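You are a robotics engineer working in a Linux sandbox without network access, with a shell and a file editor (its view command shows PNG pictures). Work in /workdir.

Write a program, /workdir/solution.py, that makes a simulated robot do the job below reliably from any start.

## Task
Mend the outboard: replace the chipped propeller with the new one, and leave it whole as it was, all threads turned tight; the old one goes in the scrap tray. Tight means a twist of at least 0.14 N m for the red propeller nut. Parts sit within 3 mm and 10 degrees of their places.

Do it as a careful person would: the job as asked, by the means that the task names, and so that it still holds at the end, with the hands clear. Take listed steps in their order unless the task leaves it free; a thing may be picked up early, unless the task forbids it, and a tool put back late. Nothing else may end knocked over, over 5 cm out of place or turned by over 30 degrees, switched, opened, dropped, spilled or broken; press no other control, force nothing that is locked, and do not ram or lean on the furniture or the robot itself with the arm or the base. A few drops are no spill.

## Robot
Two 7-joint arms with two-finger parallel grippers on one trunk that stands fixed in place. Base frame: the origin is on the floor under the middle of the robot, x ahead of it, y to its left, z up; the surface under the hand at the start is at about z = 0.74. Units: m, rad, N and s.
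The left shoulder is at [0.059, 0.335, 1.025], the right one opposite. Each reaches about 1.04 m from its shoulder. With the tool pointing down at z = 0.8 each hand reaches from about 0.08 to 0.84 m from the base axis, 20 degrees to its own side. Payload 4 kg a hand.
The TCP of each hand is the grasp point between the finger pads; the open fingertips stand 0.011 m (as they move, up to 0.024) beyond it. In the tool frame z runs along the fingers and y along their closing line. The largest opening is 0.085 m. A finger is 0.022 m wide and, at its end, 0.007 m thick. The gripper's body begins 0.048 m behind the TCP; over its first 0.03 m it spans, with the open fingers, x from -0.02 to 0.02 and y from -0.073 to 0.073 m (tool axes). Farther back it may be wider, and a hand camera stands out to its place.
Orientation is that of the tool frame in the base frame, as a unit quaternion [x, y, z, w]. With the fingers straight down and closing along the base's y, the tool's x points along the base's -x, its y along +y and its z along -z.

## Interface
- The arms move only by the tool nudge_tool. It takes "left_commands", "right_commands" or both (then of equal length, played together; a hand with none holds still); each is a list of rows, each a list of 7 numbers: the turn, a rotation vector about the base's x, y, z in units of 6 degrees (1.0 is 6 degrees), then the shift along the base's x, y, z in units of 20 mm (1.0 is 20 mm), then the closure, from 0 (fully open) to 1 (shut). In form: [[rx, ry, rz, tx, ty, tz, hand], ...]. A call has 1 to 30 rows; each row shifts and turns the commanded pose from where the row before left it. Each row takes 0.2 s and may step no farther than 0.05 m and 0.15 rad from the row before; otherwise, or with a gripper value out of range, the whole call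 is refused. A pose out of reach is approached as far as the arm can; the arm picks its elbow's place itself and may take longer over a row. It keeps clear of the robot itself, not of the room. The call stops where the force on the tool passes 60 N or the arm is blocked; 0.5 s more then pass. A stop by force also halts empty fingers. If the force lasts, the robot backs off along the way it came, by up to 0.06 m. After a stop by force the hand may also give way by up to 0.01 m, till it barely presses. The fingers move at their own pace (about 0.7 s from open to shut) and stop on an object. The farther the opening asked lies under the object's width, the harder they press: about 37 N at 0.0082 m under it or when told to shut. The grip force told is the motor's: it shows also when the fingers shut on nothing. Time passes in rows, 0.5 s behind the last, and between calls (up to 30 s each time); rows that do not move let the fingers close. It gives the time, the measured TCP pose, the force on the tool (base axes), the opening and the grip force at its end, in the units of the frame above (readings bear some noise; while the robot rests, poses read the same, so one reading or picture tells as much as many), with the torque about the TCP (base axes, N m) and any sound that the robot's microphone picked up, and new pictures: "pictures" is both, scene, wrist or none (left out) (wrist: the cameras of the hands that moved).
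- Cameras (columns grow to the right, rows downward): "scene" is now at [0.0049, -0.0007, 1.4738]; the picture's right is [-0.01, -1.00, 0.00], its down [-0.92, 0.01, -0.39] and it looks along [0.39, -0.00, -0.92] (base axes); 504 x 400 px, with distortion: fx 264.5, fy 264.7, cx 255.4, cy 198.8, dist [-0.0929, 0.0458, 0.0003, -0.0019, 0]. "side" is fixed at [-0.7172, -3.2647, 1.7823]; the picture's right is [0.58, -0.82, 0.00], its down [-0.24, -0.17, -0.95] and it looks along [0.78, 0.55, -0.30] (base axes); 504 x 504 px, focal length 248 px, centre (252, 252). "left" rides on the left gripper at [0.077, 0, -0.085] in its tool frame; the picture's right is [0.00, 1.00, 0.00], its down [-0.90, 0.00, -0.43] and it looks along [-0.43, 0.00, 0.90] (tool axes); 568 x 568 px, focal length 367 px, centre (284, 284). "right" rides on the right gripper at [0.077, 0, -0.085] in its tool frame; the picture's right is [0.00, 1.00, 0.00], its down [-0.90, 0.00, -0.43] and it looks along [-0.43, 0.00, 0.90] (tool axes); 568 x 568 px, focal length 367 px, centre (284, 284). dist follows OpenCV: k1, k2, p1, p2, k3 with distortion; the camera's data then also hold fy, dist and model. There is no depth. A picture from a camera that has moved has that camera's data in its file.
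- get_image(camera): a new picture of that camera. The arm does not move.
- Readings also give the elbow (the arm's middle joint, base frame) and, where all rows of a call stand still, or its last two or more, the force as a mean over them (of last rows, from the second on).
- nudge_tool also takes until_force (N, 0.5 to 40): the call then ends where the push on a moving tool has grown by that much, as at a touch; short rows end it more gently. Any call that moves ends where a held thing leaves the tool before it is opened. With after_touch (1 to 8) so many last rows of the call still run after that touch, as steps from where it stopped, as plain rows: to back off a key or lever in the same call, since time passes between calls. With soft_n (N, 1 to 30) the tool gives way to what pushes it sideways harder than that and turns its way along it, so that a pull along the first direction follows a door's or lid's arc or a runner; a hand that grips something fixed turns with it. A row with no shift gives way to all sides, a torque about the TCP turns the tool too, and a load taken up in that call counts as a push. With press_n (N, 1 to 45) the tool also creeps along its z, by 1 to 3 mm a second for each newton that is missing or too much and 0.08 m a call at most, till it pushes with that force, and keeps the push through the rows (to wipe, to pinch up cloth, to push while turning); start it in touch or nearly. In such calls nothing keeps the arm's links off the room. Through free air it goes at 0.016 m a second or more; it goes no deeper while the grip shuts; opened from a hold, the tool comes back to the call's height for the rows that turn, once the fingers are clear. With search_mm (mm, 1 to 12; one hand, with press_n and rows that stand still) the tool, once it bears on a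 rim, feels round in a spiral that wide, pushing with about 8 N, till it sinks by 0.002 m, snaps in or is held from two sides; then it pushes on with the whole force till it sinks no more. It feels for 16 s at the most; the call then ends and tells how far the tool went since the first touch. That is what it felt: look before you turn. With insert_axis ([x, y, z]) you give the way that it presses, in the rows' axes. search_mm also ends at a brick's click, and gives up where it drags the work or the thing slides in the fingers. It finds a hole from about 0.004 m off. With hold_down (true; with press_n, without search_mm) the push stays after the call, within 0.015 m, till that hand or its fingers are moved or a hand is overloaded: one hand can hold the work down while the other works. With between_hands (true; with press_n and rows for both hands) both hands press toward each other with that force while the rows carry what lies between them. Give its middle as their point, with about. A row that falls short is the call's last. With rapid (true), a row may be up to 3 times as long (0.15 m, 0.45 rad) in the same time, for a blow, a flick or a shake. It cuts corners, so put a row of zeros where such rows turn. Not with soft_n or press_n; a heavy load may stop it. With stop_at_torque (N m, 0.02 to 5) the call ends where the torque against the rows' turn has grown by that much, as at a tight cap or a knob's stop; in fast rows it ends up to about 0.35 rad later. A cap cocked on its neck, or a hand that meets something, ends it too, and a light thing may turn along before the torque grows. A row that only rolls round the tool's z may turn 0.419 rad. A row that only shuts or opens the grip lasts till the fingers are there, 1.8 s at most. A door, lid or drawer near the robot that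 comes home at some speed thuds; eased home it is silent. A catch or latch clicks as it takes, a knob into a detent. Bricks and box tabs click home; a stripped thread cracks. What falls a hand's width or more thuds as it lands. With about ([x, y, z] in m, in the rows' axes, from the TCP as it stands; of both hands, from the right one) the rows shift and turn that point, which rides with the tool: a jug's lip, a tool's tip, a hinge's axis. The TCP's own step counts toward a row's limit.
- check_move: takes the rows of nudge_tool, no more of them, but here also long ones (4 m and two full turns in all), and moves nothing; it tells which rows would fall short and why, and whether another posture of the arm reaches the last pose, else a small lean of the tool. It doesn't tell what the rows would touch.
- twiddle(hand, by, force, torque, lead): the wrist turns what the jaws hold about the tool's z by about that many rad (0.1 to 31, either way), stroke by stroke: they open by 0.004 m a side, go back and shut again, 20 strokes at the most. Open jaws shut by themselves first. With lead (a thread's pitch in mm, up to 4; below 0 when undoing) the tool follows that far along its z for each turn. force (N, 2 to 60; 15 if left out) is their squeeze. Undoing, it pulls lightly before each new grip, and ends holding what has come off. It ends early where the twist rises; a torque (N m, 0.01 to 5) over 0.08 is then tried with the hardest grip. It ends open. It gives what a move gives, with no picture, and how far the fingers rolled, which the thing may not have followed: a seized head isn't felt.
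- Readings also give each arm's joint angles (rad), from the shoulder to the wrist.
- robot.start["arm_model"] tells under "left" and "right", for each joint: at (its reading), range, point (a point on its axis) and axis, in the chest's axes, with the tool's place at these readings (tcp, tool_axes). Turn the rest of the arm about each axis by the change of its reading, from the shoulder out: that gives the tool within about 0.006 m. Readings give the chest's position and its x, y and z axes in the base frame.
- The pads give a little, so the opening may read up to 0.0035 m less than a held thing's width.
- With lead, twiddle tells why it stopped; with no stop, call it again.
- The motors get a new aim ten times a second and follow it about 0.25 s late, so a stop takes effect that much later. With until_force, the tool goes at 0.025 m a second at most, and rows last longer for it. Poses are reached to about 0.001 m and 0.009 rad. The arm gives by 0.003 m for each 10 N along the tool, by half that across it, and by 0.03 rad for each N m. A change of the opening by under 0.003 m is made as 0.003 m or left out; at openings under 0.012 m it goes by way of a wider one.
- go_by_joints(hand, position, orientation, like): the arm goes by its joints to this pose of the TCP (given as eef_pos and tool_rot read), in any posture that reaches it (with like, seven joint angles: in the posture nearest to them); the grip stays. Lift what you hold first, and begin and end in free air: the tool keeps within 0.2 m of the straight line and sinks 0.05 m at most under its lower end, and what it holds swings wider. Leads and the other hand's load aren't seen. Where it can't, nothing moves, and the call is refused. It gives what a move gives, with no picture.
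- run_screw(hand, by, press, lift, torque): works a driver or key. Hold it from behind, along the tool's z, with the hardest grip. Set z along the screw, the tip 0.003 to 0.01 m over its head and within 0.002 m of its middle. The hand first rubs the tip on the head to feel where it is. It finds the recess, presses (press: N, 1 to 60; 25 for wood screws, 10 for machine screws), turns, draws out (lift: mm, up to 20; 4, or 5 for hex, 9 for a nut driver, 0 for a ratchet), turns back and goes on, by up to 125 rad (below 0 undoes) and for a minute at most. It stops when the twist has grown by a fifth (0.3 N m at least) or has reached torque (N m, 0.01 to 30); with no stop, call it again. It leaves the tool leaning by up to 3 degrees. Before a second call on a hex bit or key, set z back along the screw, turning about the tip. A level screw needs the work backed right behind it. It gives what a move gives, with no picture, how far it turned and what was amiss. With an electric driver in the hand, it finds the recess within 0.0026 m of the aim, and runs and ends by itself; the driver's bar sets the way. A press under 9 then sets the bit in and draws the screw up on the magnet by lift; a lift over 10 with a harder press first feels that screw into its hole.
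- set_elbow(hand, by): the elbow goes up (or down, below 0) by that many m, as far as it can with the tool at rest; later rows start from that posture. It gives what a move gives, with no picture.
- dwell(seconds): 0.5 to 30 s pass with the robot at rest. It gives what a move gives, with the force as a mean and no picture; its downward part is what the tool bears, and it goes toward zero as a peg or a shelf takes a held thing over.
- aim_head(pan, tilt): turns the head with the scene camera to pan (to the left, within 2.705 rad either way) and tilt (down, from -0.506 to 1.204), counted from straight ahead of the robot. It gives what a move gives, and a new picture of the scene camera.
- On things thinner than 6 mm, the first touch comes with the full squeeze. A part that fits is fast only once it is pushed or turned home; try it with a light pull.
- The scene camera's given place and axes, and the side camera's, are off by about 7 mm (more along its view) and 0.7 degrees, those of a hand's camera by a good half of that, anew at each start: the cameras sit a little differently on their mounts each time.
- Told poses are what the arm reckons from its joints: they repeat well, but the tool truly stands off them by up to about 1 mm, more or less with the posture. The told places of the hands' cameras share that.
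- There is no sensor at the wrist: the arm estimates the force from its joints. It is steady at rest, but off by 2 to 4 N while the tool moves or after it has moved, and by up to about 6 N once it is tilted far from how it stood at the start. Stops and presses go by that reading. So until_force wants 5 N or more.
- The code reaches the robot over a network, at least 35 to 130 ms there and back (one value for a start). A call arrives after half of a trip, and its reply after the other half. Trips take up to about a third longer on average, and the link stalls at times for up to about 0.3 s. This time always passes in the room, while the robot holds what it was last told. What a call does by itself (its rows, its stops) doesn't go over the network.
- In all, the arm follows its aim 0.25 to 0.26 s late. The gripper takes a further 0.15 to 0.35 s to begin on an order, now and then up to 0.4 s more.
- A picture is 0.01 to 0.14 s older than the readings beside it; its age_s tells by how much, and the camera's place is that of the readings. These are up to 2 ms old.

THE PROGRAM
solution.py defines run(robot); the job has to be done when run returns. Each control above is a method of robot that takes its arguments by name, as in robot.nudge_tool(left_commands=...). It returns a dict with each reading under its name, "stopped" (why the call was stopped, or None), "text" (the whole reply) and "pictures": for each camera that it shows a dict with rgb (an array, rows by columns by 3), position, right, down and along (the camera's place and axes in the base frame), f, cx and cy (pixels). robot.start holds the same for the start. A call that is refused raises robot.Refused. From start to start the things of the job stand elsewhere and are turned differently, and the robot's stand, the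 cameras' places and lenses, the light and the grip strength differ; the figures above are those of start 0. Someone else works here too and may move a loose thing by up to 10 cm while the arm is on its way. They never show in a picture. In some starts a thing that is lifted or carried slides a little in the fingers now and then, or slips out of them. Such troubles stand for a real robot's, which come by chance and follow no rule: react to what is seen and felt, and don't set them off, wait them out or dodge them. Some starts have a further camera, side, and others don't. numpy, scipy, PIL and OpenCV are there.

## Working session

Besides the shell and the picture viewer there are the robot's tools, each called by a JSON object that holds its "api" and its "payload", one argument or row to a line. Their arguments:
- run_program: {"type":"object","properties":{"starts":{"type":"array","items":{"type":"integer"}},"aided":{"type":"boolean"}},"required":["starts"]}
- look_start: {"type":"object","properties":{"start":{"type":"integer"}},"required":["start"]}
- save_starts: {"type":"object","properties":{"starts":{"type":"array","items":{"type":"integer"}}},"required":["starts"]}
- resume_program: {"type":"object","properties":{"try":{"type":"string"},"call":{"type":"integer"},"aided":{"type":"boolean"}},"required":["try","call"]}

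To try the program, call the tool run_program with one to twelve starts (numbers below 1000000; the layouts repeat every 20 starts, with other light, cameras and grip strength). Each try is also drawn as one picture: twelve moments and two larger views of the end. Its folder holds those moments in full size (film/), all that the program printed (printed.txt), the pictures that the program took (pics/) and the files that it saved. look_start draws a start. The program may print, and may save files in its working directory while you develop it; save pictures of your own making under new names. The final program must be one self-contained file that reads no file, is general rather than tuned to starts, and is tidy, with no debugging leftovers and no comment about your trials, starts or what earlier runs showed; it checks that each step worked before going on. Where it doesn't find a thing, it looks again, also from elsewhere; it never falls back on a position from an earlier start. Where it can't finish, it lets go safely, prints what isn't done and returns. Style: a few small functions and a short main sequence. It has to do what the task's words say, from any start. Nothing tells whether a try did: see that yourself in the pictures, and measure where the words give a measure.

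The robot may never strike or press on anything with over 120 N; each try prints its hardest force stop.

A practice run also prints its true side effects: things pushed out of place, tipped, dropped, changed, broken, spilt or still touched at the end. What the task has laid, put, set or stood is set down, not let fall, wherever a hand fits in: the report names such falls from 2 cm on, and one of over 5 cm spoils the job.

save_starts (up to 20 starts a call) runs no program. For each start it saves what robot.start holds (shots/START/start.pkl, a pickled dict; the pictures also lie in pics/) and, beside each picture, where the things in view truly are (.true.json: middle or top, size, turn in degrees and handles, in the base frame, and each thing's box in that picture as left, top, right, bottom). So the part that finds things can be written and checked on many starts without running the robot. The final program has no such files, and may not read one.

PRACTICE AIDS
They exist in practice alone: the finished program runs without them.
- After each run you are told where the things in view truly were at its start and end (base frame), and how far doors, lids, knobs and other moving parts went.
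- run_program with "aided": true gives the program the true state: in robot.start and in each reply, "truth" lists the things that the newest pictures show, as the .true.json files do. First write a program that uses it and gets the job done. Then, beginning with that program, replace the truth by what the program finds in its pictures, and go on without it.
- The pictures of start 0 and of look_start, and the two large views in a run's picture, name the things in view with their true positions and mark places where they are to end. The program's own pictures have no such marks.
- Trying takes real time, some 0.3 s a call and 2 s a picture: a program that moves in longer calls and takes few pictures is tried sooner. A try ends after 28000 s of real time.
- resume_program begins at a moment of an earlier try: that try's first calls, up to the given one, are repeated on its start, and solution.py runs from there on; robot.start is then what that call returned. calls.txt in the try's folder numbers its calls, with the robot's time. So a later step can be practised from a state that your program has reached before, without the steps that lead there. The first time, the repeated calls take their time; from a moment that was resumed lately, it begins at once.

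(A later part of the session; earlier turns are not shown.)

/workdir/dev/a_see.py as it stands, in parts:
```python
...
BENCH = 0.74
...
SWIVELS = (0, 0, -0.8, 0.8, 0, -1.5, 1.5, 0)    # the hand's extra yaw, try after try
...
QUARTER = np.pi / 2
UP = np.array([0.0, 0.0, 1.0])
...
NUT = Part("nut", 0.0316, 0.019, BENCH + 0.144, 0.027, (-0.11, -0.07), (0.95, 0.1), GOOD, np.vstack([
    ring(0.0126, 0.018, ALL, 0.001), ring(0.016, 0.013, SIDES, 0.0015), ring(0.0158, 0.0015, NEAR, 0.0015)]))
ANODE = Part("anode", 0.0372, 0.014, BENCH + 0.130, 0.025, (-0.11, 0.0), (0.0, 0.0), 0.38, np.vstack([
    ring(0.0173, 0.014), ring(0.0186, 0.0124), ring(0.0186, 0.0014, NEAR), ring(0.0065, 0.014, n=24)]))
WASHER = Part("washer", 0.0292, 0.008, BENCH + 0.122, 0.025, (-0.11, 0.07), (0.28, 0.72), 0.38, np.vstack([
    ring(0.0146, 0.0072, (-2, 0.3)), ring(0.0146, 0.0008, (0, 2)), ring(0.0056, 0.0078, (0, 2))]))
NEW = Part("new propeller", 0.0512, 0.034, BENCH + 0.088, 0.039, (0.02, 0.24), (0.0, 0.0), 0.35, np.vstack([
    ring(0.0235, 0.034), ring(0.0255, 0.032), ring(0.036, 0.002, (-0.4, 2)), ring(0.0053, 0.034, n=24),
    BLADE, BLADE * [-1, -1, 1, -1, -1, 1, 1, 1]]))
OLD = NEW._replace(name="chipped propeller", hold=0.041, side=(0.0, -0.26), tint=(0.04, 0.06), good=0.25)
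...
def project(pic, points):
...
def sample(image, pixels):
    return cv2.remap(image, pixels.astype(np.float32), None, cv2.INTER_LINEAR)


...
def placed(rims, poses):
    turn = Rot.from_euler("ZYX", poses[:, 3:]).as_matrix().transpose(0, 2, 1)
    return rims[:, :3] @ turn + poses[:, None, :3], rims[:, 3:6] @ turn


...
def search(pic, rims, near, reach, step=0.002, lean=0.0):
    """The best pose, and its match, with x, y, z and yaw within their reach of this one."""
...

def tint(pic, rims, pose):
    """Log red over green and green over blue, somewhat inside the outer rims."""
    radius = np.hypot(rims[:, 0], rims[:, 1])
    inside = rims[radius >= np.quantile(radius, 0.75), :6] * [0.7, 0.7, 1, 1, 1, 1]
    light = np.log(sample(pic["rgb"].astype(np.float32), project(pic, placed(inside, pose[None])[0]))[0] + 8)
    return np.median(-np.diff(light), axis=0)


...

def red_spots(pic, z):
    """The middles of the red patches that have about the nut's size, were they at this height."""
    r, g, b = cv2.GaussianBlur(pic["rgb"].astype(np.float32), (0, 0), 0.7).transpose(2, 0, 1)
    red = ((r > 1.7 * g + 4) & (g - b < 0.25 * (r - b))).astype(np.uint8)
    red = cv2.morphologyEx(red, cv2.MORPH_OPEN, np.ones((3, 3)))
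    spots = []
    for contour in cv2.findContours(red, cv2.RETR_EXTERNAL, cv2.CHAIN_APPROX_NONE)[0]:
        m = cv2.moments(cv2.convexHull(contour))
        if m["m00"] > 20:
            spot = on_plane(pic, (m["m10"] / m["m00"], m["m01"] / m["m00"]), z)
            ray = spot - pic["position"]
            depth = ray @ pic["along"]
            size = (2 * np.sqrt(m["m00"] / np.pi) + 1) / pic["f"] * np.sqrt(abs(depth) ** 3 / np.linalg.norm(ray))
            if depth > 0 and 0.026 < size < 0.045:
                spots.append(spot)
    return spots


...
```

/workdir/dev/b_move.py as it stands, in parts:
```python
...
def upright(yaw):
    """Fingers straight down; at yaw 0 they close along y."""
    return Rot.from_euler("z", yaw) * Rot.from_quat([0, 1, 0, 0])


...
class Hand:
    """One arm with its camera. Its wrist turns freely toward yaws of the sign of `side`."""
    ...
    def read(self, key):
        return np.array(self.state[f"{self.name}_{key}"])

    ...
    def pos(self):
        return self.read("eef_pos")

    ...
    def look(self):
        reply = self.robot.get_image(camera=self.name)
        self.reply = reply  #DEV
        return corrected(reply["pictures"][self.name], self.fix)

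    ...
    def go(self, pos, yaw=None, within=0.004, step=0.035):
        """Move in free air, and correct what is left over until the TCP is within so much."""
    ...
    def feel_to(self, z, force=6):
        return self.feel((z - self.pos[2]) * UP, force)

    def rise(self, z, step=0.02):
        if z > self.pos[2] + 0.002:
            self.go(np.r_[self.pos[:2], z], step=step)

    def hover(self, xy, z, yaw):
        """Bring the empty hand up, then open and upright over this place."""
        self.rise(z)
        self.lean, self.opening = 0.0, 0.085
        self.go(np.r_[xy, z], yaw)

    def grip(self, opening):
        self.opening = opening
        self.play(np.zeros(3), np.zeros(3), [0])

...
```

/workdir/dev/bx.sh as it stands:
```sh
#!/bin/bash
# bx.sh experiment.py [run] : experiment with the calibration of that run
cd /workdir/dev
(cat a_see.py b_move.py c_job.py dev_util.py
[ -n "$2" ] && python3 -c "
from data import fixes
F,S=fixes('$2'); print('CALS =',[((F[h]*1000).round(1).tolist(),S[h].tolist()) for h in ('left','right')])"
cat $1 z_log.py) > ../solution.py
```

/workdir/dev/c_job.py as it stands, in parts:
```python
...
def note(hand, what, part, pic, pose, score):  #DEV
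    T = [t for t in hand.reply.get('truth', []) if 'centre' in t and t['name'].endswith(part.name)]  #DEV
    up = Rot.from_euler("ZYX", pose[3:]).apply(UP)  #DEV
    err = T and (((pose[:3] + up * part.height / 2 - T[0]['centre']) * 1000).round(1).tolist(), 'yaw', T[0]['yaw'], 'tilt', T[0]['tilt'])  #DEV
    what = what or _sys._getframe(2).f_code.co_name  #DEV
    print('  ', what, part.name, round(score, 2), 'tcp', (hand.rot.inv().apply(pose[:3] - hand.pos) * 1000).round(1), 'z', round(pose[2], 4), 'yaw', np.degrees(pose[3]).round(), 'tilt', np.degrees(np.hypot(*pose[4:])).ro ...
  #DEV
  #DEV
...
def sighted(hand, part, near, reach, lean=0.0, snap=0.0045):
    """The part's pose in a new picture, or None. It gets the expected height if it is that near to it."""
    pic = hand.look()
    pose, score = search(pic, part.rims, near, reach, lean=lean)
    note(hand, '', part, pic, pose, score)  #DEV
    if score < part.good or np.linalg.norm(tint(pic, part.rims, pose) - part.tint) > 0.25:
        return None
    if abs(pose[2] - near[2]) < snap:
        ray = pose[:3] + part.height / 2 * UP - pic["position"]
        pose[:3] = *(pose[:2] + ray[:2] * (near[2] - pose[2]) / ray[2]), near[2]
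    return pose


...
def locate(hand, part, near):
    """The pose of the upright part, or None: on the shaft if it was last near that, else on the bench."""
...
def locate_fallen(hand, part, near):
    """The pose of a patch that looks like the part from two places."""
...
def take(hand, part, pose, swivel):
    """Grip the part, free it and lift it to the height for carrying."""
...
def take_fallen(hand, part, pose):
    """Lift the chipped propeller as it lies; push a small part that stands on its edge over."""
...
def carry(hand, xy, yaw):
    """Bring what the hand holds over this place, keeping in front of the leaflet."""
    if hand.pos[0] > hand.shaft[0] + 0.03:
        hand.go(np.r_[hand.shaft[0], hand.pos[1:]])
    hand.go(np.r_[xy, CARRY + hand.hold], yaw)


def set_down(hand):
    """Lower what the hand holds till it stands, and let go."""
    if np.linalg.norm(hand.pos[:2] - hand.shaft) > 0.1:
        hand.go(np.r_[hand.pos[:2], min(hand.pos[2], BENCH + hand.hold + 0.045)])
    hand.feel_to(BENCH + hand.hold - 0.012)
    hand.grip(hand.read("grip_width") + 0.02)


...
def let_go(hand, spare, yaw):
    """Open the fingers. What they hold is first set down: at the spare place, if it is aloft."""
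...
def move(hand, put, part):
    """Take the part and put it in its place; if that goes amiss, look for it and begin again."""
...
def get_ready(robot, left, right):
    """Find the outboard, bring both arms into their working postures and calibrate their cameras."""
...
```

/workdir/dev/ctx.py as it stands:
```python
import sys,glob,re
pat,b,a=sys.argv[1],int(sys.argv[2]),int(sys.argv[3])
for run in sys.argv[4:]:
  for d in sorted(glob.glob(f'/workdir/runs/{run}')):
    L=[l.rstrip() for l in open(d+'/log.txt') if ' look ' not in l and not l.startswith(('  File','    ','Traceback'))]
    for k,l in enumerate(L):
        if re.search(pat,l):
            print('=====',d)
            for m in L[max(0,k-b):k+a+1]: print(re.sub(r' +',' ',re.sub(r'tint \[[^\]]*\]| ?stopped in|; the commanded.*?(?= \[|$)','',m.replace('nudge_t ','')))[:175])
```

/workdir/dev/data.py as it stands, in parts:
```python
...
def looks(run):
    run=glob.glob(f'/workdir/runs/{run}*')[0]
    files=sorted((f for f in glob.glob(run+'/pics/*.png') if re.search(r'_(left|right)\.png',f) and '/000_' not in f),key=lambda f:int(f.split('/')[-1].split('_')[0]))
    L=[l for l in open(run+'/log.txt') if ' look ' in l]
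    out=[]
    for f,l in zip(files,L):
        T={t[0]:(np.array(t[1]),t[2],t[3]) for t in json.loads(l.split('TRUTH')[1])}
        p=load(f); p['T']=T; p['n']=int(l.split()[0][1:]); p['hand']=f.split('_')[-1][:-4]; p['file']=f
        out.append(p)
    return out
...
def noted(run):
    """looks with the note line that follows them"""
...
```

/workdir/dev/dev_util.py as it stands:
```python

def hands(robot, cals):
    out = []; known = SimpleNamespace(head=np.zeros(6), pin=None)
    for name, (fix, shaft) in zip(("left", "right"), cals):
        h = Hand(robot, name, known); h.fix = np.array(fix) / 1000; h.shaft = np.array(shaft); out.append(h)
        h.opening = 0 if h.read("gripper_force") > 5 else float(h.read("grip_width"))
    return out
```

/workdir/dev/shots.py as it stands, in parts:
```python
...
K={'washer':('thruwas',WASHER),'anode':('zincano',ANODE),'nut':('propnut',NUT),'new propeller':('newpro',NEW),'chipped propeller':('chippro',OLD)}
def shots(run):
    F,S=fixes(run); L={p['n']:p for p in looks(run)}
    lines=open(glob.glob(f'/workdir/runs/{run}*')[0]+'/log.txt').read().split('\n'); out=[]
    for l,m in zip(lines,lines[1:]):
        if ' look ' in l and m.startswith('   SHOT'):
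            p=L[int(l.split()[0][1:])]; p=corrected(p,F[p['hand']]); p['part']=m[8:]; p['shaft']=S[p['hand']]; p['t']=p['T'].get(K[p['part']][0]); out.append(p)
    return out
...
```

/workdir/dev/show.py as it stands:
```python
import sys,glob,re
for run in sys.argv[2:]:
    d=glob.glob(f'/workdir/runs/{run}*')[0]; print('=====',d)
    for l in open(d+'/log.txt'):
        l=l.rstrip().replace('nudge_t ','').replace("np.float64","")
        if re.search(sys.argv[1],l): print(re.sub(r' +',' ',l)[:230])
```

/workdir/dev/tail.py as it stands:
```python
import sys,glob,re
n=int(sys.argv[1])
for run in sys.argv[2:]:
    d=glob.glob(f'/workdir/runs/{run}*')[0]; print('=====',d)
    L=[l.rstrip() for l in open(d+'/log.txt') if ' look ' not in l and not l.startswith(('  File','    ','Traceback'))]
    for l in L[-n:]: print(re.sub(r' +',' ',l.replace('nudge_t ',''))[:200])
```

```bash
cd /workdir/dev; cat > t12.py <<'E'
from data import *
from a_see import *
from shots import K
import collections,sys
np.set_printoptions(suppress=True,linewidth=200,precision=2)
S=collections.defaultdict(list); SH=collections.defaultdict(list)
for d in sorted(sum((glob.glob(f'/workdir/runs/{r}*') for r in sys.argv[1:]),[])):
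    r=d.split('/')[-1]
    if not glob.glob(d+'/log.txt'): continue
    try: N=noted(r+'/../'+r[:-1]+'['+r[-1]+']' if 0 else r)
    except Exception as e: print(r,repr(e)); continue
    for p in N:
        if p['part'] not in K: continue
        key,part=K[p['part']]; T=p['T'].get(key)
        m=re.search(r' (\d\.\d+) tcp .*err \(\[([^\]]*)\]',p['note'])
        if not m or T is None: continue
        e=np.array(m.group(2).split(','),float)
        if np.abs(e).max()>6: continue
        S[p['part'],p['what']].append(float(m.group(1)))
        pose=np.r_[T[0]-part.height/2*UP,np.radians(T[1]),0,0]
        radius = np.hypot(part.rims[:, 0], part.rims[:, 1])
        inside = part.rims[radius >= np.quantile(radius, 0.75), :6] * [0.7, 0.7, 1, 1, 1, 1]
        light = np.log(sample(p["rgb"].astype(np.float32), project(p, placed(inside, pose[None])[0]))[0] + 8)
        SH[p['part']].append(np.median(light[:,1])-np.log(np.quantile(p["rgb"][..., 1], 0.75) + 8))
for k in sorted(S): print(k,len(S[k]),np.quantile(S[k],[0,0.1,0.5,1]))
for k in SH: print(k,np.quantile(SH[k],[0,0.05,0.5,0.95,1]))
E
sed -i "s#run=glob.glob(f'/workdir/runs/{run}\*')\[0\]#run=sorted(glob.glob(f'/workdir/runs/{run}*'))[0]#; s#glob.glob(f'/workdir/runs/{run}\*')\[0\]+#sorted(glob.glob(f'/workdir/runs/{run}*'))[0]+#" data.py; sed -i "s#d=glob.glob(f'/workdir/runs/{run}\*')\[0\]#d=sorted(glob.glob(f'/workdir/runs/{run}*'))[0]#" show.py tail.py; python3 t12.py 019 020 034
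```

```text
('anode', 'bench') 23 [0.52 0.57 0.6  0.65]
('anode', 'down') 21 [0.49 0.5  0.53 0.59]
('anode', 'held') 42 [0.5  0.53 0.57 0.65]
('anode', 'near') 44 [0.35 0.42 0.48 0.54]
('anode', 'shaft') 42 [0.4  0.45 0.51 0.57]
('chipped propeller', 'bench') 1 [0.5 0.5 0.5 0.5]
('chipped propeller', 'down') 21 [0.45 0.45 0.47 0.49]
('chipped propeller', 'near') 22 [0.31 0.32 0.34 0.44]
('chipped propeller', 'shaft') 42 [0.39 0.41 0.45 0.47]
('new propeller', 'bench') 54 [0.43 0.5  0.56 0.67]
('new propeller', 'held') 23 [0.61 0.65 0.67 0.7 ]
('new propeller', 'near') 24 [0.55 0.58 0.6  0.69]
('new propeller', 'shaft') 20 [0.43 0.46 0.47 0.53]
('nut', 'bench') 24 [0.52 0.55 0.59 0.64]
('nut', 'down') 22 [0.49 0.52 0.56 0.61]
('nut', 'held') 43 [0.53 0.55 0.59 0.63]
('nut', 'near') 44 [0.42 0.48 0.53 0.6 ]
('nut', 'screw') 61 [0.45 0.52 0.6  0.65]
('nut', 'shaft') 23 [0.51 0.54 0.56 0.63]
('nut', 'sight') 143 [0.42 0.51 0.57 0.67]
('washer', 'bench') 23 [0.62 0.62 0.65 0.72]
('washer', 'down') 21 [0.65 0.66 0.68 0.7 ]
('washer', 'held') 41 [0.46 0.54 0.61 0.71]
('washer', 'near') 44 [0.56 0.6  0.66 0.73]
('washer', 'shaft') 42 [0.55 0.58 0.6  0.68]
nut [-1.5  -1.38 -1.08 -0.8  -0.68]
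anode [-0.57 -0.47 -0.21 -0.03 -0.01]
washer [-0.98 -0.87 -0.51 -0.36 -0.24]
chipped propeller [-0.46 -0.39 -0.31 -0.21 -0.11]
new propeller [-1.38 -1.31 -1.14 -0.75 -0.44]
```

```bash
cd /workdir/dev; sed -i "s/        SH\[p\['part'\]\].append.*/        if part.tint[0]<0.1: SH[p['part'],p['what']].append([np.median(light[:,1])-np.log(np.quantile(p['rgb'][..., 1], q) + 8) for q in (0.75,0.9)])/; s/^for k in sorted(S).*//; s/^for k in SH.*/for k in sorted(SH): print(k,np.quantile(SH[k],[0,0.5,1],axis=0).T.ravel())/" t12.py; python3 t12.py 019 020 034
```

```text
('anode', 'bench') [-0.15 -0.06 -0.01 -0.27 -0.15 -0.1 ]
('anode', 'down') [-0.15 -0.06 -0.01 -0.26 -0.13 -0.09]
('anode', 'held') [-0.57 -0.43 -0.33 -0.64 -0.52 -0.43]
('anode', 'near') [-0.32 -0.22 -0.1  -0.42 -0.31 -0.16]
('anode', 'shaft') [-0.31 -0.21 -0.17 -0.4  -0.31 -0.23]
('chipped propeller', 'bench') [-0.23 -0.23 -0.23 -0.36 -0.36 -0.36]
('chipped propeller', 'down') [-0.28 -0.24 -0.2  -0.37 -0.33 -0.29]
('chipped propeller', 'near') [-0.45 -0.33 -0.11 -0.54 -0.42 -0.29]
('chipped propeller', 'shaft') [-0.46 -0.32 -0.24 -0.56 -0.42 -0.34]
('new propeller', 'bench') [-1.27 -1.09 -0.44 -1.33 -1.15 -0.48]
('new propeller', 'held') [-1.38 -1.27 -1.16 -1.49 -1.37 -1.27]
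('new propeller', 'near') [-1.34 -1.11 -0.73 -1.38 -1.19 -0.78]
('new propeller', 'shaft') [-1.28 -1.17 -1.02 -1.36 -1.25 -1.1 ]
```

```bash
cd /workdir/dev; sed -i "s/        inside = part.rims\[radius.*/        inside = part.rims[:, :6] * [0.8, 0.8, 1, 1, 1, 1]/; s/\[np.median(light\[:,1\])-np.log(np.quantile(p\['rgb'\]\[..., 1\], q) + 8) for q in (0.75,0.9)\]/[np.quantile(light[:,1],q)-np.log(np.quantile(p['rgb'][..., 1], 0.75) + 8) for q in (0.25,0.5)]/" t12.py; python3 t12.py 019 020 034 | grep prop
```

```text
('chipped propeller', 'bench') [-0.38 -0.38 -0.38 -0.15 -0.15 -0.15]
('chipped propeller', 'down') [-0.53 -0.43 -0.35 -0.18 -0.15 -0.11]
('chipped propeller', 'near') [-0.62 -0.52 -0.31 -0.51 -0.35 -0.07]
('chipped propeller', 'shaft') [-0.55 -0.41 -0.32 -0.46 -0.32 -0.23]
('new propeller', 'bench') [-1.38 -1.29 -1.19 -1.28 -1.14 -0.91]
('new propeller', 'held') [-1.52 -1.31 -1.16 -1.41 -0.96 -0.55]
('new propeller', 'near') [-1.44 -1.36 -1.11 -1.35 -1.2  -0.81]
('new propeller', 'shaft') [-1.55 -1.42 -1.28 -1.45 -1.3  -1.14]
```

```bash
cd /workdir/dev; python3 - <<'E'
a=open('a_see.py').read()
old=a[a.index('def tint(pic'):a.index('def red_spots')]
new='''def colours(pic, points):
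    """At these points, the tint (log red over green, green over blue) and the log brightness against the bench."""
    light = np.log(sample(cv2.blur(pic["rgb"], (3, 3)).astype(np.float32), project(pic, points)) + 8)
    return -np.diff(light), light[..., 1] - np.log(np.quantile(pic["rgb"][..., 1], 0.75) + 8)


def has_colour(pic, part, pose):
    """Whether the part's tint shows somewhat inside its outer rims; of the propellers, the new one is dark."""
    tint, shade = colours(pic, placed(part.rims[:, :6] * [0.7, 0.7, 1, 1, 1, 1], pose[None])[0])
    radius = np.hypot(part.rims[:, 0], part.rims[:, 1])
    off = np.linalg.norm(np.median(tint[0, radius >= np.quantile(radius, 0.75)], axis=0) - part.tint)
    pic['dbg'] = round(float(off), 2), round(float(np.quantile(shade, 0.25)), 2)  #DEV
    return off < 0.25 and part.name != (OLD if np.quantile(shade, 0.25) < -0.85 else NEW).name


def patches(pic, part, shaft):
    """Poses of the patches of the part's colour and length on the free bench; the yaw is that of their length."""
    x, y = np.meshgrid(np.arange(-0.2, 0.13, 0.001), np.arange(-0.5, 0.5, 0.001))
    tint, shade = colours(pic, np.dstack([shaft[0] + x, shaft[1] + y, np.full_like(x, BENCH + 0.022)]))
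    vivid = np.linalg.norm(part.tint)
    alike = (np.linalg.norm(tint - part.tint, axis=-1) < 0.12 + 0.11 * vivid) & ((vivid > 0.2) | (abs(shade + 0.27) < 0.42))
    alike = cv2.morphologyEx(alike.astype(np.uint8), cv2.MORPH_CLOSE, np.ones((3, 3)))
    alike = cv2.morphologyEx(alike, cv2.MORPH_OPEN, np.ones((5, 5)))
    length, fill = (0.184, 0.45) if part is OLD else (part.width, 0.72)
    for contour in cv2.findContours(alike, cv2.RETR_EXTERNAL, cv2.CHAIN_APPROX_NONE)[0]:
        (u, v), (a, b), angle = cv2.minAreaRect(contour)
        dx, dy = x[0, int(u)], y[int(v), 0]
        sized = 720 * length < max(a, b) < 1100 * length and min(a, b) > 700 * part.height
        if sized and cv2.contourArea(contour) > fill * a * b and dx < 0.085 and (abs(dx) > 0.065 or abs(dy) > 0.09):
            yield np.r_[shaft + [dx, dy], BENCH, np.radians(angle + 90 * (b > a)), 0, 0]


'''
a=a.replace(old,new)
open('a_see.py','w').write(a)
c=open('c_job.py').read()
c=c.replace("np.linalg.norm(tint(pic, part.rims, pose) - part.tint) > 0.25","not has_colour(pic, part, pose)")
c=c.replace("'tint', tint(pic, part.rims, pose).round(2)","'col', has_colour(pic, part, pose), pic['dbg']")
open('c_job.py','w').write(c)
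E
cat > t13.py <<'E'
from data import *
from a_see import *
from shots import K
import collections,sys
np.set_printoptions(suppress=True,linewidth=200,precision=2)
S=collections.defaultdict(list)
for d in sorted(sum((glob.glob(f'/workdir/runs/{r}*') for r in sys.argv[1:]),[])):
    for p in noted(d.split('/')[-1]):
        if p['part'] not in K: continue
        key,part=K[p['part']]; T=p['T'].get(key)
        m=re.search(r' (\d\.\d+) tcp .*err \(\[([^\]]*)\]',p['note'])
        if not m or T is None or np.abs(np.array(m.group(2).split(','),float)).max()>6: continue
        has_colour(p,part,np.r_[T[0]-part.height/2*UP,np.radians(T[1]),0,0]); S[p['part']].append(p['dbg'])
for k in sorted(S): print(k,np.quantile(S[k],[0,0.5,0.99,1],axis=0).T.ravel())
E
python3 t13.py 019 020 034; cat a_see.py b_move.py c_job.py z_log.py > ../solution.py
```

```text
anode [ 0.    0.04  0.13  0.13 -0.68 -0.34 -0.03 -0.01]
chipped propeller [ 0.    0.04  0.13  0.13 -0.66 -0.43 -0.34 -0.34]
new propeller [ 0.    0.05  0.19  0.2  -1.55 -1.3  -1.14 -1.07]
nut [ 0.    0.06  0.21  0.26 -1.63 -1.15 -0.78 -0.72]
washer [ 0.    0.06  0.12  0.14 -1.38 -0.85 -0.59 -0.58]
```

```bash
cd /workdir/dev; sed -i 's/    return off < 0.25 and part.name/    return off < 0.25 + 0.08 * part.tint[0] and part.name/' a_see.py; grep -n "shaft chipped" ../runs/034_start15/log.txt | head -2;  python3 show.py '^#11[0-4] ' 034_start15 | cut -c1-120; cat > x9.py <<'E'

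def run(robot):
    left, h = hands(robot, CALS)
    move(h, scrap, OLD)
E
./bx.sh x9.py 034_start15
```

```text
137:   shaft chipped propeller 0.44 tcp [  0.1   0.2 110.4] z 0.8297 yaw 90.0 tilt 0.0 tint [0.07 0.11] err ([-0.2, 1.2, 1.7], 'yaw', -90.0, 'tilt', 0)
140:   shaft chipped propeller 0.45 tcp [  0.4   0.5 110.5] z 0.8295 yaw 90.0 tilt 0.0 tint [0.07 0.11] err ([-0.2, 1.2, 1.5], 'yaw', -90.0, 'tilt', 0)
===== /workdir/runs/034_start15
#110 look r [0.346, -0.0535, 1.025] TRUTH [["newpro", [0.389, 0.128, 0.757], -175.0, 0], ["thruwas", [0.312, 0.016, 0.74
#111 t419 r [0.4232, -0.054, 0.94] [ 0.1 0. -0.1] F [-0.5, 0.5, 1.0] w 0.0853 0.0 E 1.363
#112 look r [0.3459, -0.0534, 1.025] TRUTH [["newpro", [0.389, 0.128, 0.757], -175.0, 0], ["thruwas", [0.312, 0.016, 0.7
#113 t424 r [0.4228, -0.0541, 0.9402] [-90.4 0.1 0.1] F [-0.2, -0.7, -0.2] w 0.0692 0.1 E 1.393
#114 t428 r {'until_force': 10} [0.4219, -0.0545, 0.9036] [-90.3 0.1 0.1] F [1.0, -0.8, 1.8] w 0.0692 0.1 E 1.3832
```

{"api": "resume_program", "payload": {
  "try": "034_start15",
  "call": 110,
  "aided": true
}}

```text
start 15: the program ran to its end; ended at 519 s after 45 calls; force stops 0; side effects: none; picture: runs/041_start15/film.png
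truly, at the start (base frame, m): new propeller middle [0.389, 0.128, 0.757], turned -175.0 degrees; zinc anode middle [0.423, -0.055, 0.877], turned -90.0 degrees; red propeller nut middle [0.423, -0.055, 0.893], turned -90.0 degrees; chipped propeller middle [0.423, -0.055, 0.845], turned -90.0 degrees; scrap tray top [0.423, -0.317, 0.743], turned 90.0 degrees; electric outboard leaflet middle [0.69, -0.14, 0.873], turned -87.0 degrees; scrap tray middle [0.423, -0.317, 0.755], turned -90.0 degrees
truly, at the end (base frame, m): new propeller middle [0.389, 0.128, 0.757], turned -175.0 degrees; brass thrust washer middle [0.312, 0.016, 0.744], turned -90.0 degrees; zinc anode middle [0.313, -0.054, 0.747], turned -90.0 degrees; red propeller nut middle [0.313, -0.123, 0.749], turned -89.0 degrees; chipped propeller middle [0.399, -0.302, 0.761], turned -90.0 degrees; scrap tray top [0.423, -0.317, 0.743], turned 90.0 degrees; scrap tray middle [0.423, -0.317, 0.755], turned -90.0 degrees; remote receiver middle [0.563, -0.62, 0.752], turned 0.0 degrees; distributor cap middle [0.513, 0.57, 0.79], turned -90.0 degrees; decoy wing middle [0.316, -0.71, 0.759], turned 0.0 degrees; electric outboard leaflet middle [0.69, -0.14, 0.873], turned -87.0 degrees; battery hatch middle [0.563, -0.755, 0.752], turned -90.0 degrees
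The chipped propeller: it has slid in the fingers.
```

```bash
cd /workdir/dev; python3 tail.py 60 041_start15 | cut -c1-170 | grep -v aim_head
```

```text
===== /workdir/runs/041_start15
#1 t418 r [0.4225, -0.0541, 0.9601] [ 0.1 -0. 0.3] F [-0.5, 1.0, -0.6] w 0.0853 0.0 E 1.3691
#2 t419 r [0.4225, -0.0539, 0.9599] [ 0. 0. -0.1] F [-0.1, 0.6, 0.6] w 0.0853 0.1 E 1.3679
 on_shaft chipped propeller 0.43 tcp [ -0.3 0.4 130.3] z 0.8296 yaw -90.0 tilt 0.0 col True (0.06, -0.43) err ([-0.2, 1.2, 1.6], 'yaw', -90.0, 'tilt', 0)
#4 t424 r [0.4241, -0.0542, 0.9598] [-90.4 0.1 -0.1] F [-0.3, -0.2, -0.3] w 0.0692 0.1 E 1.3959
#5 t430 r {'until_force': 10} [0.4242, -0.0539, 0.9036] [-90.3 0.1 -0.1] F [-1.0, 0.1, 1.6] w 0.0692 0.1 E 1.3818
 grasp chipped propeller 0.32 tcp [ 0.2 -1.6 74.7] z 0.8289 yaw -90.0 tilt 0.0 col True (0.06, -0.56) err ([-0.5, 1.4, 0.9], 'yaw', -90.0, 'tilt', 0)
#7 t434 r [0.4228, -0.0611, 0.9093] [-90.4 39.9 0.1] F [1.8, -0.9, 2.9] w 0.0692 0.0 E 1.336
#8 t435 set_elb r {'by': -0.007929999999999993} [0.4229, -0.061, 0.9092] [-90.4 39.9 0.1] F [1.6, -1.0, 3.1] w 0.0692 0.1 E 1.3308
#9 t436 r [0.4215, -0.0614, 0.8985] [-89.8 40.4 0.2] F [2.3, -0.5, 2.4] w 0.0692 0.2 E 1.323
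#10 t437 r [0.4231, -0.0608, 0.8993] [-90.8 39.9 -0.5] F [1.8, -0.7, 2.5] w 0.0692 0.1 E 1.3251
#11 t441 r {'until_force': 6} [0.4226, -0.0608, 0.869] [-90.8 39.9 -0.5] F [1.9, 0.3, 1.4] w 0.0692 0.1 E 1.308
#12 t443 r [0.423, -0.0608, 0.869] [-90.7 39.9 -0.4] F [2.3, 0.4, 1.7] w 0.0512 27.9 E 1.308
#13 t450 r {'until_force': 40} [0.4228, -0.0604, 0.9176] [-90.8 39.8 -0.3] F [4.5, 3.6, -20.7] w 0.0512 27.8 E 1.3351
 in_hand chipped propeller 0.4 tcp [-26.1 -0.1 41.1] z 0.8693 yaw -91.0 tilt 1.2 col True (0.03, -0.64) err ([-0.1, 0.8, -0.7], 'yaw', -90.0, 'tilt', 1)
The chipped propeller: it has slid in the fingers.
#15 t453 r {'until_force': 6} [0.4228, -0.0605, 0.9176] [-90.6 40. -0.1] F [0.7, -0.9, 0.9] w 0.0512 27.7 E 1.3341 STOP stopped in row 4 (right hand): the force on the to
#16 t454 r [0.4228, -0.0605, 0.9177] [-90.6 40. -0.1] F [1.9, 0.0, 1.5] w 0.0716 0.1 E 1.335
#17 t456 r [0.4228, -0.0605, 0.9176] [-90.6 40. -0.1] F [1.7, 0.3, 1.6] w 0.0853 0.1 E 1.335
#18 t457 r [0.4231, -0.0607, 0.9601] [-90.7 39.9 -0.2] F [2.5, 0.2, 1.8] w 0.0853 0.0 E 1.354
#19 t461 r [0.4236, -0.0541, 0.9602] [ -8.6 12.7 -26. ] F [-2.0, -0.9, 1.3] w 0.0853 0.1 E 1.2721
#20 t463 r [0.4219, -0.0539, 0.9603] [-0.3 -2.1 -0.9] F [0.5, -1.0, 1.2] w 0.0853 0.1 E 1.3552
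 on_shaft chipped propeller 0.42 tcp [ 2.3 1.5 89.8] z 0.8704 yaw 89.0 tilt 0.0 col True (0.06, -0.4) err ([-0.2, 1.2, 0.4], 'yaw', -90.0, 'tilt', 1)
#22 t468 r [0.4234, -0.054, 0.9598] [-90.4 -0.2 -1.7] F [-0.8, 0.2, 1.5] w 0.0692 0.0 E 1.384
#23 t470 r {'until_force': 10} [0.4236, -0.0541, 0.9467] [-90.4 -0.2 -1.7] F [0.2, -0.3, 1.0] w 0.0692 0.0 E 1.381
 grasp chipped propeller 0.41 tcp [ 0.1 1.4 76.1] z 0.8705 yaw 90.0 tilt 0.0 col True (0.05, -0.53) err ([-0.3, 0.6, 0.5], 'yaw', -90.0, 'tilt', 1)
#25 t474 r [0.4222, -0.0616, 0.9515] [-91. 40.4 -0.5] F [1.6, 0.1, 1.7] w 0.0692 0.1 E 1.3482
#26 t475 set_elb r {'by': 0.006370000000000021} [0.4219, -0.0613, 0.9514] [-90.9 40.4 -0.5] F [2.3, -0.3, 1.6] w 0.0692 0.0 E 1.3521
#27 t476 r [0.4223, -0.0619, 0.9416] [-90.5 39.8 0.2] F [2.4, 0.7, 1.4] w 0.0692 0.1 E 1.3509
#28 t480 r {'until_force': 6} [0.4229, -0.0618, 0.9106] [-90.6 39.9 0.1] F [2.8, 0.2, 3.1] w 0.0692 0.1 E 1.3351
#29 t482 r [0.4228, -0.0617, 0.9109] [-90.6 39.9 0.1] F [2.7, 0.0, 3.3] w 0.0512 27.4 E 1.3351
#30 t484 r {'until_force': 40} [0.4225, -0.0615, 0.9183] [-90.5 39.5 0.1] F [6.0, 3.1, -20.6] w 0.0512 27.5 E 1.3409
 in_hand chipped propeller 0.41 tcp [-20.3 -1.6 36.6] z 0.8772 yaw -92.0 tilt 3.8 col True (0.03, -0.66) err ([-0.8, 1.1, 0.1], 'yaw', -90.0, 'tilt', 1)
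#32 t488 r {'until_force': 40} [0.4228, -0.0619, 0.9433] [-90.5 39.8 0.2] F [2.1, 1.4, -0.8] w 0.0512 27.7 E 1.3509
#33 t489 r [0.4228, -0.0618, 0.9503] [-90.4 40.3 0.1] F [2.1, 0.8, -0.8] w 0.0512 27.9 E 1.3518
 tray 0.53 [ 0.399 -0.307 0.74 1.581 0. 0. ]
#35 t496 r [0.3995, -0.3075, 0.9498] [-89.8 40. -0.1] F [2.6, 1.1, -0.2] w 0.0512 28.1 E 1.3141
 tray 0.52 [ 0.407 -0.301 0.74 1.563 0. 0. ]
#37 t501 r [0.3995, -0.3068, 0.8266] [-89.8 40. -0.1] F [2.5, 1.1, 1.5] w 0.0508 27.3 E 1.2468
#38 t506 r {'until_force': 6} [0.3998, -0.3062, 0.7929] [-89.7 39.9 0. ] F [1.9, 0.4, 0.2] w 0.0508 27.7 E 1.225 STOP stopped in row 20 (right hand): the force on the too
#39 t507 r [0.3991, -0.3073, 0.794] [-89.7 39.9 0. ] F [1.9, 0.6, 1.3] w 0.0716 0.0 E 1.226
#40 t509 r [0.3998, -0.3068, 0.8623] [-90. 40.4 -0.2] F [2.6, -1.0, 1.7] w 0.0716 0.0 E 1.2668
#41 t511 r [0.3993, -0.3073, 0.8627] [-89.8 0. -0.2] F [-0.3, -1.1, 1.0] w 0.0853 0.0 E 1.3992
 stands chipped propeller 0.49 tcp [ 5.7 -0.3 119.7] z 0.743 yaw -90.0 tilt 0.0 col True (0.03, -0.43) err ([-0.3, 0.4, -1.0], 'yaw', -90.0, 'tilt', 0)
#43 t515 r [0.3991, -0.3077, 0.9903] [-89.8 -0. 0.2] F [0.3, -0.8, 0.7] w 0.0853 0.0 E 1.4329
#44 t518 r [0.42, -0.4036, 0.9904] [-28.2 -0.1 0.1] F [-0.3, -0.6, 0.4] w 0.0853 0.1 E 1.406
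 tray 0.57 [ 0.406 -0.3 0.74 1.588 0. 0. ]
```

```bash
cd /workdir/dev; python3 - <<'E'
b=open('b_move.py').read()
b=b.replace('''        self.rise(z)
        self.lean, self.opening = 0.0, 0.085
''','''        self.rise(z)
        self.opening = 0.085
        if self.lean:
            self.lean = 0.0
            self.go(self.pos)
''')
open('b_move.py','w').write(b)
E
cat > x10.py <<'E'

def run(robot):
    import os
    rng = np.random.default_rng(int.from_bytes(os.urandom(4), 'little'))
    known = SimpleNamespace(head=None, pin=None)
    left, h = Hand(robot, "left", known), Hand(robot, "right", known)
    get_ready(robot, left, h)
    def tell(part, what):
        h.hover(h.pos[:2], 0.95, 0); h.look()
        t = next((t for t in h.reply['truth'] if t['name'].endswith(part.name) and 'centre' in t), None)
        print('X', what, part.name[:4], t and (((np.array(t['centre']) - np.r_[h.shaft, BENCH]) * 1000).round().tolist(), t['tilt']))
    def stand(h, part):
        xy = h.shaft + [-0.14, part.side[1] - 0.09]
        carry(h, xy, -QUARTER); set_down(h)
        xy = h.pos[:2]; z = BENCH + part.hold - 0.002
        h.rise(0.81); h.lean = -0.38
        off = upright(-QUARTER).apply([0.006, 0, 0])
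        h.go(np.r_[xy, 0.80] + off, within=0.001); h.feel_to(z); h.grip(0)
        h.rise(0.82); h.lean = 1.1; h.go(np.r_[xy, 0.82]); h.go(h.pos, -QUARTER + rng.uniform(-0.7, 0.1))
        h.feel_to(0.75); h.grip(part.width + 0.02); h.state = robot.dwell(seconds=1)
    for part in (NUT, ANODE, WASHER):
        try:
            move(h, stand, part)
            tell(part, 'stood')
            move(h, park, part._replace() if 0 else part) if 0 else redo(h, park, part)
            tell(part, 'parked')
        except Trouble as e:
            print('X', e)
    def drop(h, part):
        carry(h, h.shaft + [0, -rng.uniform(0.08, 0.2)], -QUARTER); h.grip(0.075); h.state = robot.dwell(seconds=2.5)
    move(h, drop, OLD); tell(OLD, 'fell')
    redo(h, scrap, OLD)

def redo(hand, put, part):
    spare = hand.shaft + part.side, -QUARTER if part is OLD else 0
    near = hand.pos[:2]
    for swivel in SWIVELS[:4]:
        try:
            pose = locate(hand, part, near)
            if pose is None:
                take_fallen(hand, part, locate_fallen(hand, part, near))
            else:
                take(hand, part, pose, swivel)
            return put(hand, part)
        except (Trouble, hand.robot.Refused) as trouble:
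            print(f"{part.name[:4]}: {str(trouble)[:30]}")
            let_go(hand, *spare)
            near = hand.pos[:2]
            if 'nowhere' in str(trouble): break
E
./bx.sh x10.py
```

```text
(no output)
```

{"api": "run_program", "payload": {
  "starts": [3,6,7,17,18],
  "aided": true
}}

```text
start 3: the program ran to its end; ended at 792 s after 339 calls; force stops 0; side effects: chipped propeller was dropped, not set down; picture: runs/042_start3/film.png
truly, at the start (base frame, m): new propeller middle [0.564, 0.236, 0.757], turned -41.0 degrees; brass thrust washer middle [0.623, -0.005, 0.866], turned -90.0 degrees; zinc anode middle [0.623, -0.005, 0.877], turned -90.0 degrees; red propeller nut middle [0.623, -0.005, 0.893], turned -90.0 degrees; chipped propeller middle [0.623, -0.005, 0.845], turned -90.0 degrees; scrap tray top [0.623, -0.267, 0.743], turned 90.0 degrees
truly, at the end (base frame, m): 
X stood nut ([-149.0, -142.0, 16.0], 86)
nut: the right hand did not get to 
nut: the right hand did not get to 
nut: the right hand did not get to 
nut: the right hand did not get to 
X parked nut ([-149.0, -142.0, 16.0], 86)
X stood anod ([-141.0, -74.0, 19.0], 90)
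anod: the right hand did not get to 
anod: the right hand did not get to 
anod: the right hand did not get to 
anod: the right hand did not get to 
X parked anod ([-141.0, -74.0, 19.0], 90)
X stood wash None
wash: it has slipped from the finger
X parked wash None
X fell chip None
chip: the right hand did not get to 
chip: the right hand did not get to 
chip: the right hand did not get to 
chip: the right hand did not get to

start 6: the program ran to its end; ended at 1003 s after 422 calls; force stops 0; side effects: none; picture: runs/042_start6/film.png
truly, at the start (base frame, m): new propeller middle [0.549, 0.299, 0.757], turned -121.0 degrees; brass thrust washer middle [0.423, -0.005, 0.866], turned -90.0 degrees; zinc anode middle [0.423, -0.005, 0.877], turned -90.0 degrees; red propeller nut middle [0.423, -0.005, 0.893], turned -90.0 degrees; chipped propeller middle [0.423, -0.005, 0.845], turned -90.0 degrees; scrap tray top [0.423, -0.267, 0.743], turned 90.0 degrees
truly, at the end (base frame, m): new propeller middle [0.549, 0.299, 0.757], turned -121.0 degrees; brass thrust washer middle [0.288, -0.023, 0.744], turned -175.0 degrees; zinc anode middle [0.287, -0.097, 0.777], turned -2.0 degrees; red propeller nut middle [0.283, -0.096, 0.749], turned 153.0 degrees; chipped propeller middle [0.423, -0.005, 0.845], turned -90.0 degrees; scrap tray top [0.428, -0.269, 0.743], turned 88.0 degrees; distributor cap middle [0.513, 0.62, 0.79], turned -90.0 degrees; scrap tray middle [0.428, -0.269, 0.755], turned -92.0 degrees
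e chipped propeller: the right hand did not get to [ 0.267 -0.005  0.95 ]: None.
The chipped propeller: the right hand did not get to [0.259 0.001 0.95 ]: None.
The chipped propeller: the right hand did not get to [0.25  0.007 0.95 ]: None.
The chipped propeller: the right hand did not get to [0.242 0.013 0.95 ]: None.
The chipped propeller: the right hand did not get to [0.233 0.018 0.95 ]: None.
The chipped propeller: the right hand did not get to [0.223 0.023 0.95 ]: None.
Traceback (most recent call last):
  File "solution.py", line 884, in run
  File "solution.py", line 837, in run
  File "solution.py", line 770, in move
<run_path>.Trouble: the chipped propeller did not get to its place

start 7: the program ran to its end; ended at 783 s after 322 calls; force stops 0; side effects: none; picture: runs/042_start7/film.png
truly, at the start (base frame, m): new propeller middle [0.346, 0.253, 0.757], turned -49.0 degrees; zinc anode middle [0.423, -0.005, 0.877], turned -90.0 degrees; red propeller nut middle [0.423, -0.005, 0.893], turned -90.0 degrees; chipped propeller middle [0.423, -0.005, 0.845], turned -90.0 degrees; scrap tray top [0.423, -0.267, 0.743], turned 90.0 degrees; scrap tray middle [0.423, -0.267, 0.755], turned -90.0 degrees; electric outboard leaflet middle [0.659, -0.049, 0.873], turned -88.0 degrees
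truly, at the end (base frame, m): new propeller middle [0.346, 0.253, 0.757], turned -49.0 degrees; brass thrust washer middle [0.289, -0.005, 0.755], turned 179.0 degrees; zinc anode middle [0.287, -0.08, 0.759], turned 178.0 degrees; red propeller nut middle [0.291, -0.149, 0.756], turned 177.0 degrees; chipped propeller middle [0.423, -0.005, 0.845], turned -90.0 degrees; scrap tray top [0.423, -0.267, 0.743], turned 90.0 degrees; distributor cap middle [0.513, 0.62, 0.79], turned -90.0 degrees; scrap tray middle [0.423, -0.267, 0.755], turned -90.0 degrees
e chipped propeller: the right hand did not get to [ 0.27  -0.005  0.95 ]: None.
The chipped propeller: the right hand did not get to [0.262 0.    0.95 ]: None.
The chipped propeller: the right hand did not get to [0.253 0.006 0.95 ]: None.
The chipped propeller: the right hand did not get to [0.244 0.012 0.95 ]: None.
The chipped propeller: the right hand did not get to [0.236 0.018 0.95 ]: None.
The chipped propeller: the right hand did not get to [0.226 0.022 0.95 ]: None.
Traceback (most recent call last):
  File "solution.py", line 884, in run
  File "solution.py", line 837, in run
  File "solution.py", line 770, in move
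<run_path>.Trouble: the chipped propeller did not get to its place

start 17: the program ran to its end; ended at 1315 s after 492 calls; force stops 0; side effects: none; picture: runs/042_start17/film.png
truly, at the start (base frame, m): new propeller middle [0.466, 0.205, 0.757], turned 102.0 degrees; zinc anode middle [0.473, -0.005, 0.877], turned -90.0 degrees; red propeller nut middle [0.473, -0.005, 0.893], turned -90.0 degrees; chipped propeller middle [0.473, -0.005, 0.845], turned -90.0 degrees; scrap tray top [0.473, -0.267, 0.743], turned 90.0 degrees; scrap tray middle [0.473, -0.267, 0.755], turned -90.0 degrees
truly, at the end (base frame, m): 
 edge
X parked nut ([-129.0, -90.0, 9.0], 180)
X stood anod ([-139.0, -93.0, 37.0], 93)
anod: it stood on its edge
anod: something is in the fingers' w
anod: something is in the fingers' w
X parked anod ([-111.0, 0.0, 7.0], 0)
The washer: it has slipped from the fingers.
The washer: something is in the fingers' way.
The washer: something is in the fingers' way.
The washer: the right hand did not get to [ 0.333 -0.026  0.82 ]: None.
The washer: something is in the fingers' way.
The washer: something is in the fingers' way.
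The washer: it is no longer there.
The washer: something is in the fingers' way.
X the washer did not get to its place
X fell chip None
chip: it has slipped from the finger

start 18: the program ran to its end; ended at 1423 s after 533 calls; force stops 0; side effects: none; picture: runs/042_start18/film.png
truly, at the start (base frame, m): new propeller middle [0.418, 0.262, 0.757], turned -10.0 degrees; zinc anode middle [0.473, 0.045, 0.877], turned -90.0 degrees; red propeller nut middle [0.473, 0.045, 0.893], turned -90.0 degrees; chipped propeller middle [0.473, 0.045, 0.845], turned -90.0 degrees; scrap tray top [0.473, -0.217, 0.743], turned 90.0 degrees; scrap tray middle [0.473, -0.217, 0.755], turned -90.0 degrees; electric outboard leaflet middle [0.726, -0.008, 0.873], turned -81.0 degrees
truly, at the end (base frame, m): new propeller middle [0.418, 0.262, 0.757], turned -10.0 degrees; brass thrust washer middle [0.318, 0.02, 0.744], turned -163.0 degrees; zinc anode middle [0.342, 0.045, 0.747], turned 66.0 degrees; red propeller nut middle [0.328, -0.01, 0.749], turned -163.0 degrees; chipped propeller middle [0.473, -0.201, 0.761], turned 105.0 degrees; scrap tray top [0.475, -0.219, 0.743], turned 90.0 degrees; scrap tray middle [0.475, -0.219, 0.755], turned -90.0 degrees; distributor cap middle [0.563, 0.67, 0.79], turned -90.0 degrees; remote receiver middle [0.613, -0.52, 0.752], turned 0.0 degrees; decoy wing middle [0.366, -0.61, 0.759], turned 0.0 degrees
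ing is in the fingers' way.
The anode: the right hand did not get to [ 0.333 -0.045  0.82 ]: None.
The anode: the right hand did not get to [ 0.333 -0.044  0.819]: None.
X stood anod ([-129.0, -119.0, 7.0], 180)
X parked anod None
The washer: it has slipped from the fingers.
The washer: something is in the fingers' way.
The washer: something is in the fingers' way.
The washer: something is in the fingers' way.
The washer: something is in the fingers' way.
The washer: something is in the fingers' way.
The washer: it is no longer there.
The washer: something is in the fingers' way.
X the washer did not get to its place
X fell chip ([30.0, -173.0, 35.0], 25)
chip: it has slipped from the finger
```

```bash
cd /workdir/dev; python3 ctx.py '^X stood nut' 3 16 042_start3 | cut -c1-190; python3 show.py '^X|^nut|^anod|^wash|^chip|^The' 042_start6 | cut -c1-100 | uniq -c | head -30
```

```text
===== /workdir/runs/042_start3
#77 t362 r [0.4845, -0.1634, 0.9499] [-89.3 63.1 -0.5] F [1.3, 1.3, -1.3] w 0.0524 0.1 E 1.24
#78 t365 r [0.4853, -0.1636, 0.9502] [-89.2 -0.2 -0.2] F [0.2, 0.5, 0.0] w 0.0852 0.1 E 1.394
#79 t369 r [0.4834, -0.1625, 0.9502] [-0.3 0. 0.2] F [0.0, 0.5, -1.2] w 0.0852 0.1 E 1.368
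X stood nut ([-149.0, -142.0, 16.0], 86)
#81 t370 r [0.4835, -0.1623, 0.9502] [ 0.2 0. -0.3] F [0.0, 1.4, -1.5] w 0.0852 0.1 E 1.3671
 locate nut 0.33 tcp [ 11.8 19.2 210.1] z 0.74 yaw 5.0 tilt 0.0 col False (0.52, -0.85) err ([-3.3, 1.6, -6.5], 'yaw', -176.0, 'tilt', 86)
#83 t372 r [0.5034, -0.2045, 0.9493] [ 0.2 -0. 0.2] F [-0.1, 0.4, -1.2] w 0.0852 0.0 E 1.3641
 locate nut 0.33 tcp [ 26.4 60. 209.5] z 0.74 yaw 1.0 tilt 0.0 col True (0.07, -1.02) err ([1.7, 2.2, -6.5], 'yaw', -176.0, 'tilt', 86)
#85 t376 r [0.504, -0.0542, 0.95] [-0.2 0.1 -0.1] F [0.3, 0.7, -1.2] w 0.0852 0.1 E 1.3359
 locate nut 0.33 tcp [-110.8 19.9 209.7] z 0.74 yaw -57.0 tilt 0.0 col False (0.73, -1.44) err ([139.5, 110.9, -6.5], 'yaw', -176.0, 'tilt', 86)
#87 t380 r [0.5037, -0.3542, 0.9502] [-0.1 0. 0. ] F [-0.3, 2.7, -0.9] w 0.0852 0.1 E 1.369
 locate nut 0.29 tcp [-65.1 -24. 210.2] z 0.74 yaw -11.0 tilt 0.0 col False (0.73, -0.81) err ([93.8, -232.3, -6.5], 'yaw', -176.0, 'tilt', 86)
#89 t384 r [0.6741, -0.2044, 0.9504] [0.5 0. 0. ] F [-0.8, 0.2, -1.0] w 0.0852 0.0 E 1.2661
 locate nut 0.52 tcp [-137.6 -38. 210.4] z 0.74 yaw -52.0 tilt 0.0 col False (0.71, -1.02) err ([337.0, -95.3, -6.5], 'yaw', -176.0, 'tilt', 86)
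#91 t388 r [0.6732, -0.0543, 0.9496] [0. 0.1 0.1] F [-0.1, 1.5, 0.6] w 0.0852 0.0 E 1.2209
 locate nut 0.44 tcp [-142.2 11. 209.3] z 0.74 yaw -69.0 tilt 0.0 col False (0.83, -1.26) err ([340.0, 103.1, -6.5], 'yaw', -176.0, 'tilt', 86)
#93 t392 r [0.504, 0.096, 0.9507] [-0.1 -0.2 -0.1] F [0.8, 1.0, -0.6] w 0.0852 0.0 E 1.2781
 locate nut 0.3 tcp [-100. -122.2 211.3] z 0.74 yaw 62.0 tilt 0.0 col False (0.78, -1.38) err ([129.6, 119.2, -6.5], 'yaw', -176.0, 'tilt', 86)
#95 t398 r [0.6737, -0.3554, 0.9486] [-0.1 0. 0. ] F [0.7, 0.6, -2.0] w 0.0852 0.1 E 1.2731
 locate nut 0.31 tcp [-132.6 130. 208.6] z 0.74 yaw 63.0 tilt 0.0 col False (0.83, -1.17) err ([331.6, -79.7, -6.5], 'yaw', -176.0, 'tilt', 86)
      1 ===== /workdir/runs/042_start6
      1 X stood nut ([-148.0, -145.0, 16.0], 86)
      1 nut: something is in the hand's way
      1 nut: it is no longer there
      2 nut: it stood on its edge
      1 X parked nut ([-148.0, -84.0, 16.0], 86)
      1 The anode: the right hand did not get to [ 0.283 -0.094 0.82 ]: None.
      1 The anode: the right hand did not get to [ 0.291 -0.098 0.95 ]: None.
      1 The anode: the right hand did not get to [ 0.292 -0.102 0.95 ]: None.
      1 The anode: the right hand did not get to [ 0.283 -0.094 0.82 ]: None.
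      1 The anode: something is in the hand's way.
      1 The anode: it is nowhere to be seen.
      1 X the anode did not get to its place
      1 X the right hand did not get to [ 0.286 -0.024 0.95 ]: None
      1 The chipped propeller: the right hand did not get to [ 0.422 -0.004 0.96 ]: None.
      1 The chipped propeller: the right hand did not get to [ 0.274 -0.01 0.95 ]: None.
      1 The chipped propeller: the right hand did not get to [ 0.267 -0.005 0.95 ]: None.
      1 The chipped propeller: the right hand did not get to [0.259 0.001 0.95 ]: None.
      1 The chipped propeller: the right hand did not get to [0.25 0.007 0.95 ]: None.
      1 The chipped propeller: the right hand did not get to [0.242 0.013 0.95 ]: None.
      1 The chipped propeller: the right hand did not get to [0.233 0.018 0.95 ]: None.
      1 The chipped propeller: the right hand did not get to [0.223 0.023 0.95 ]: None.
```

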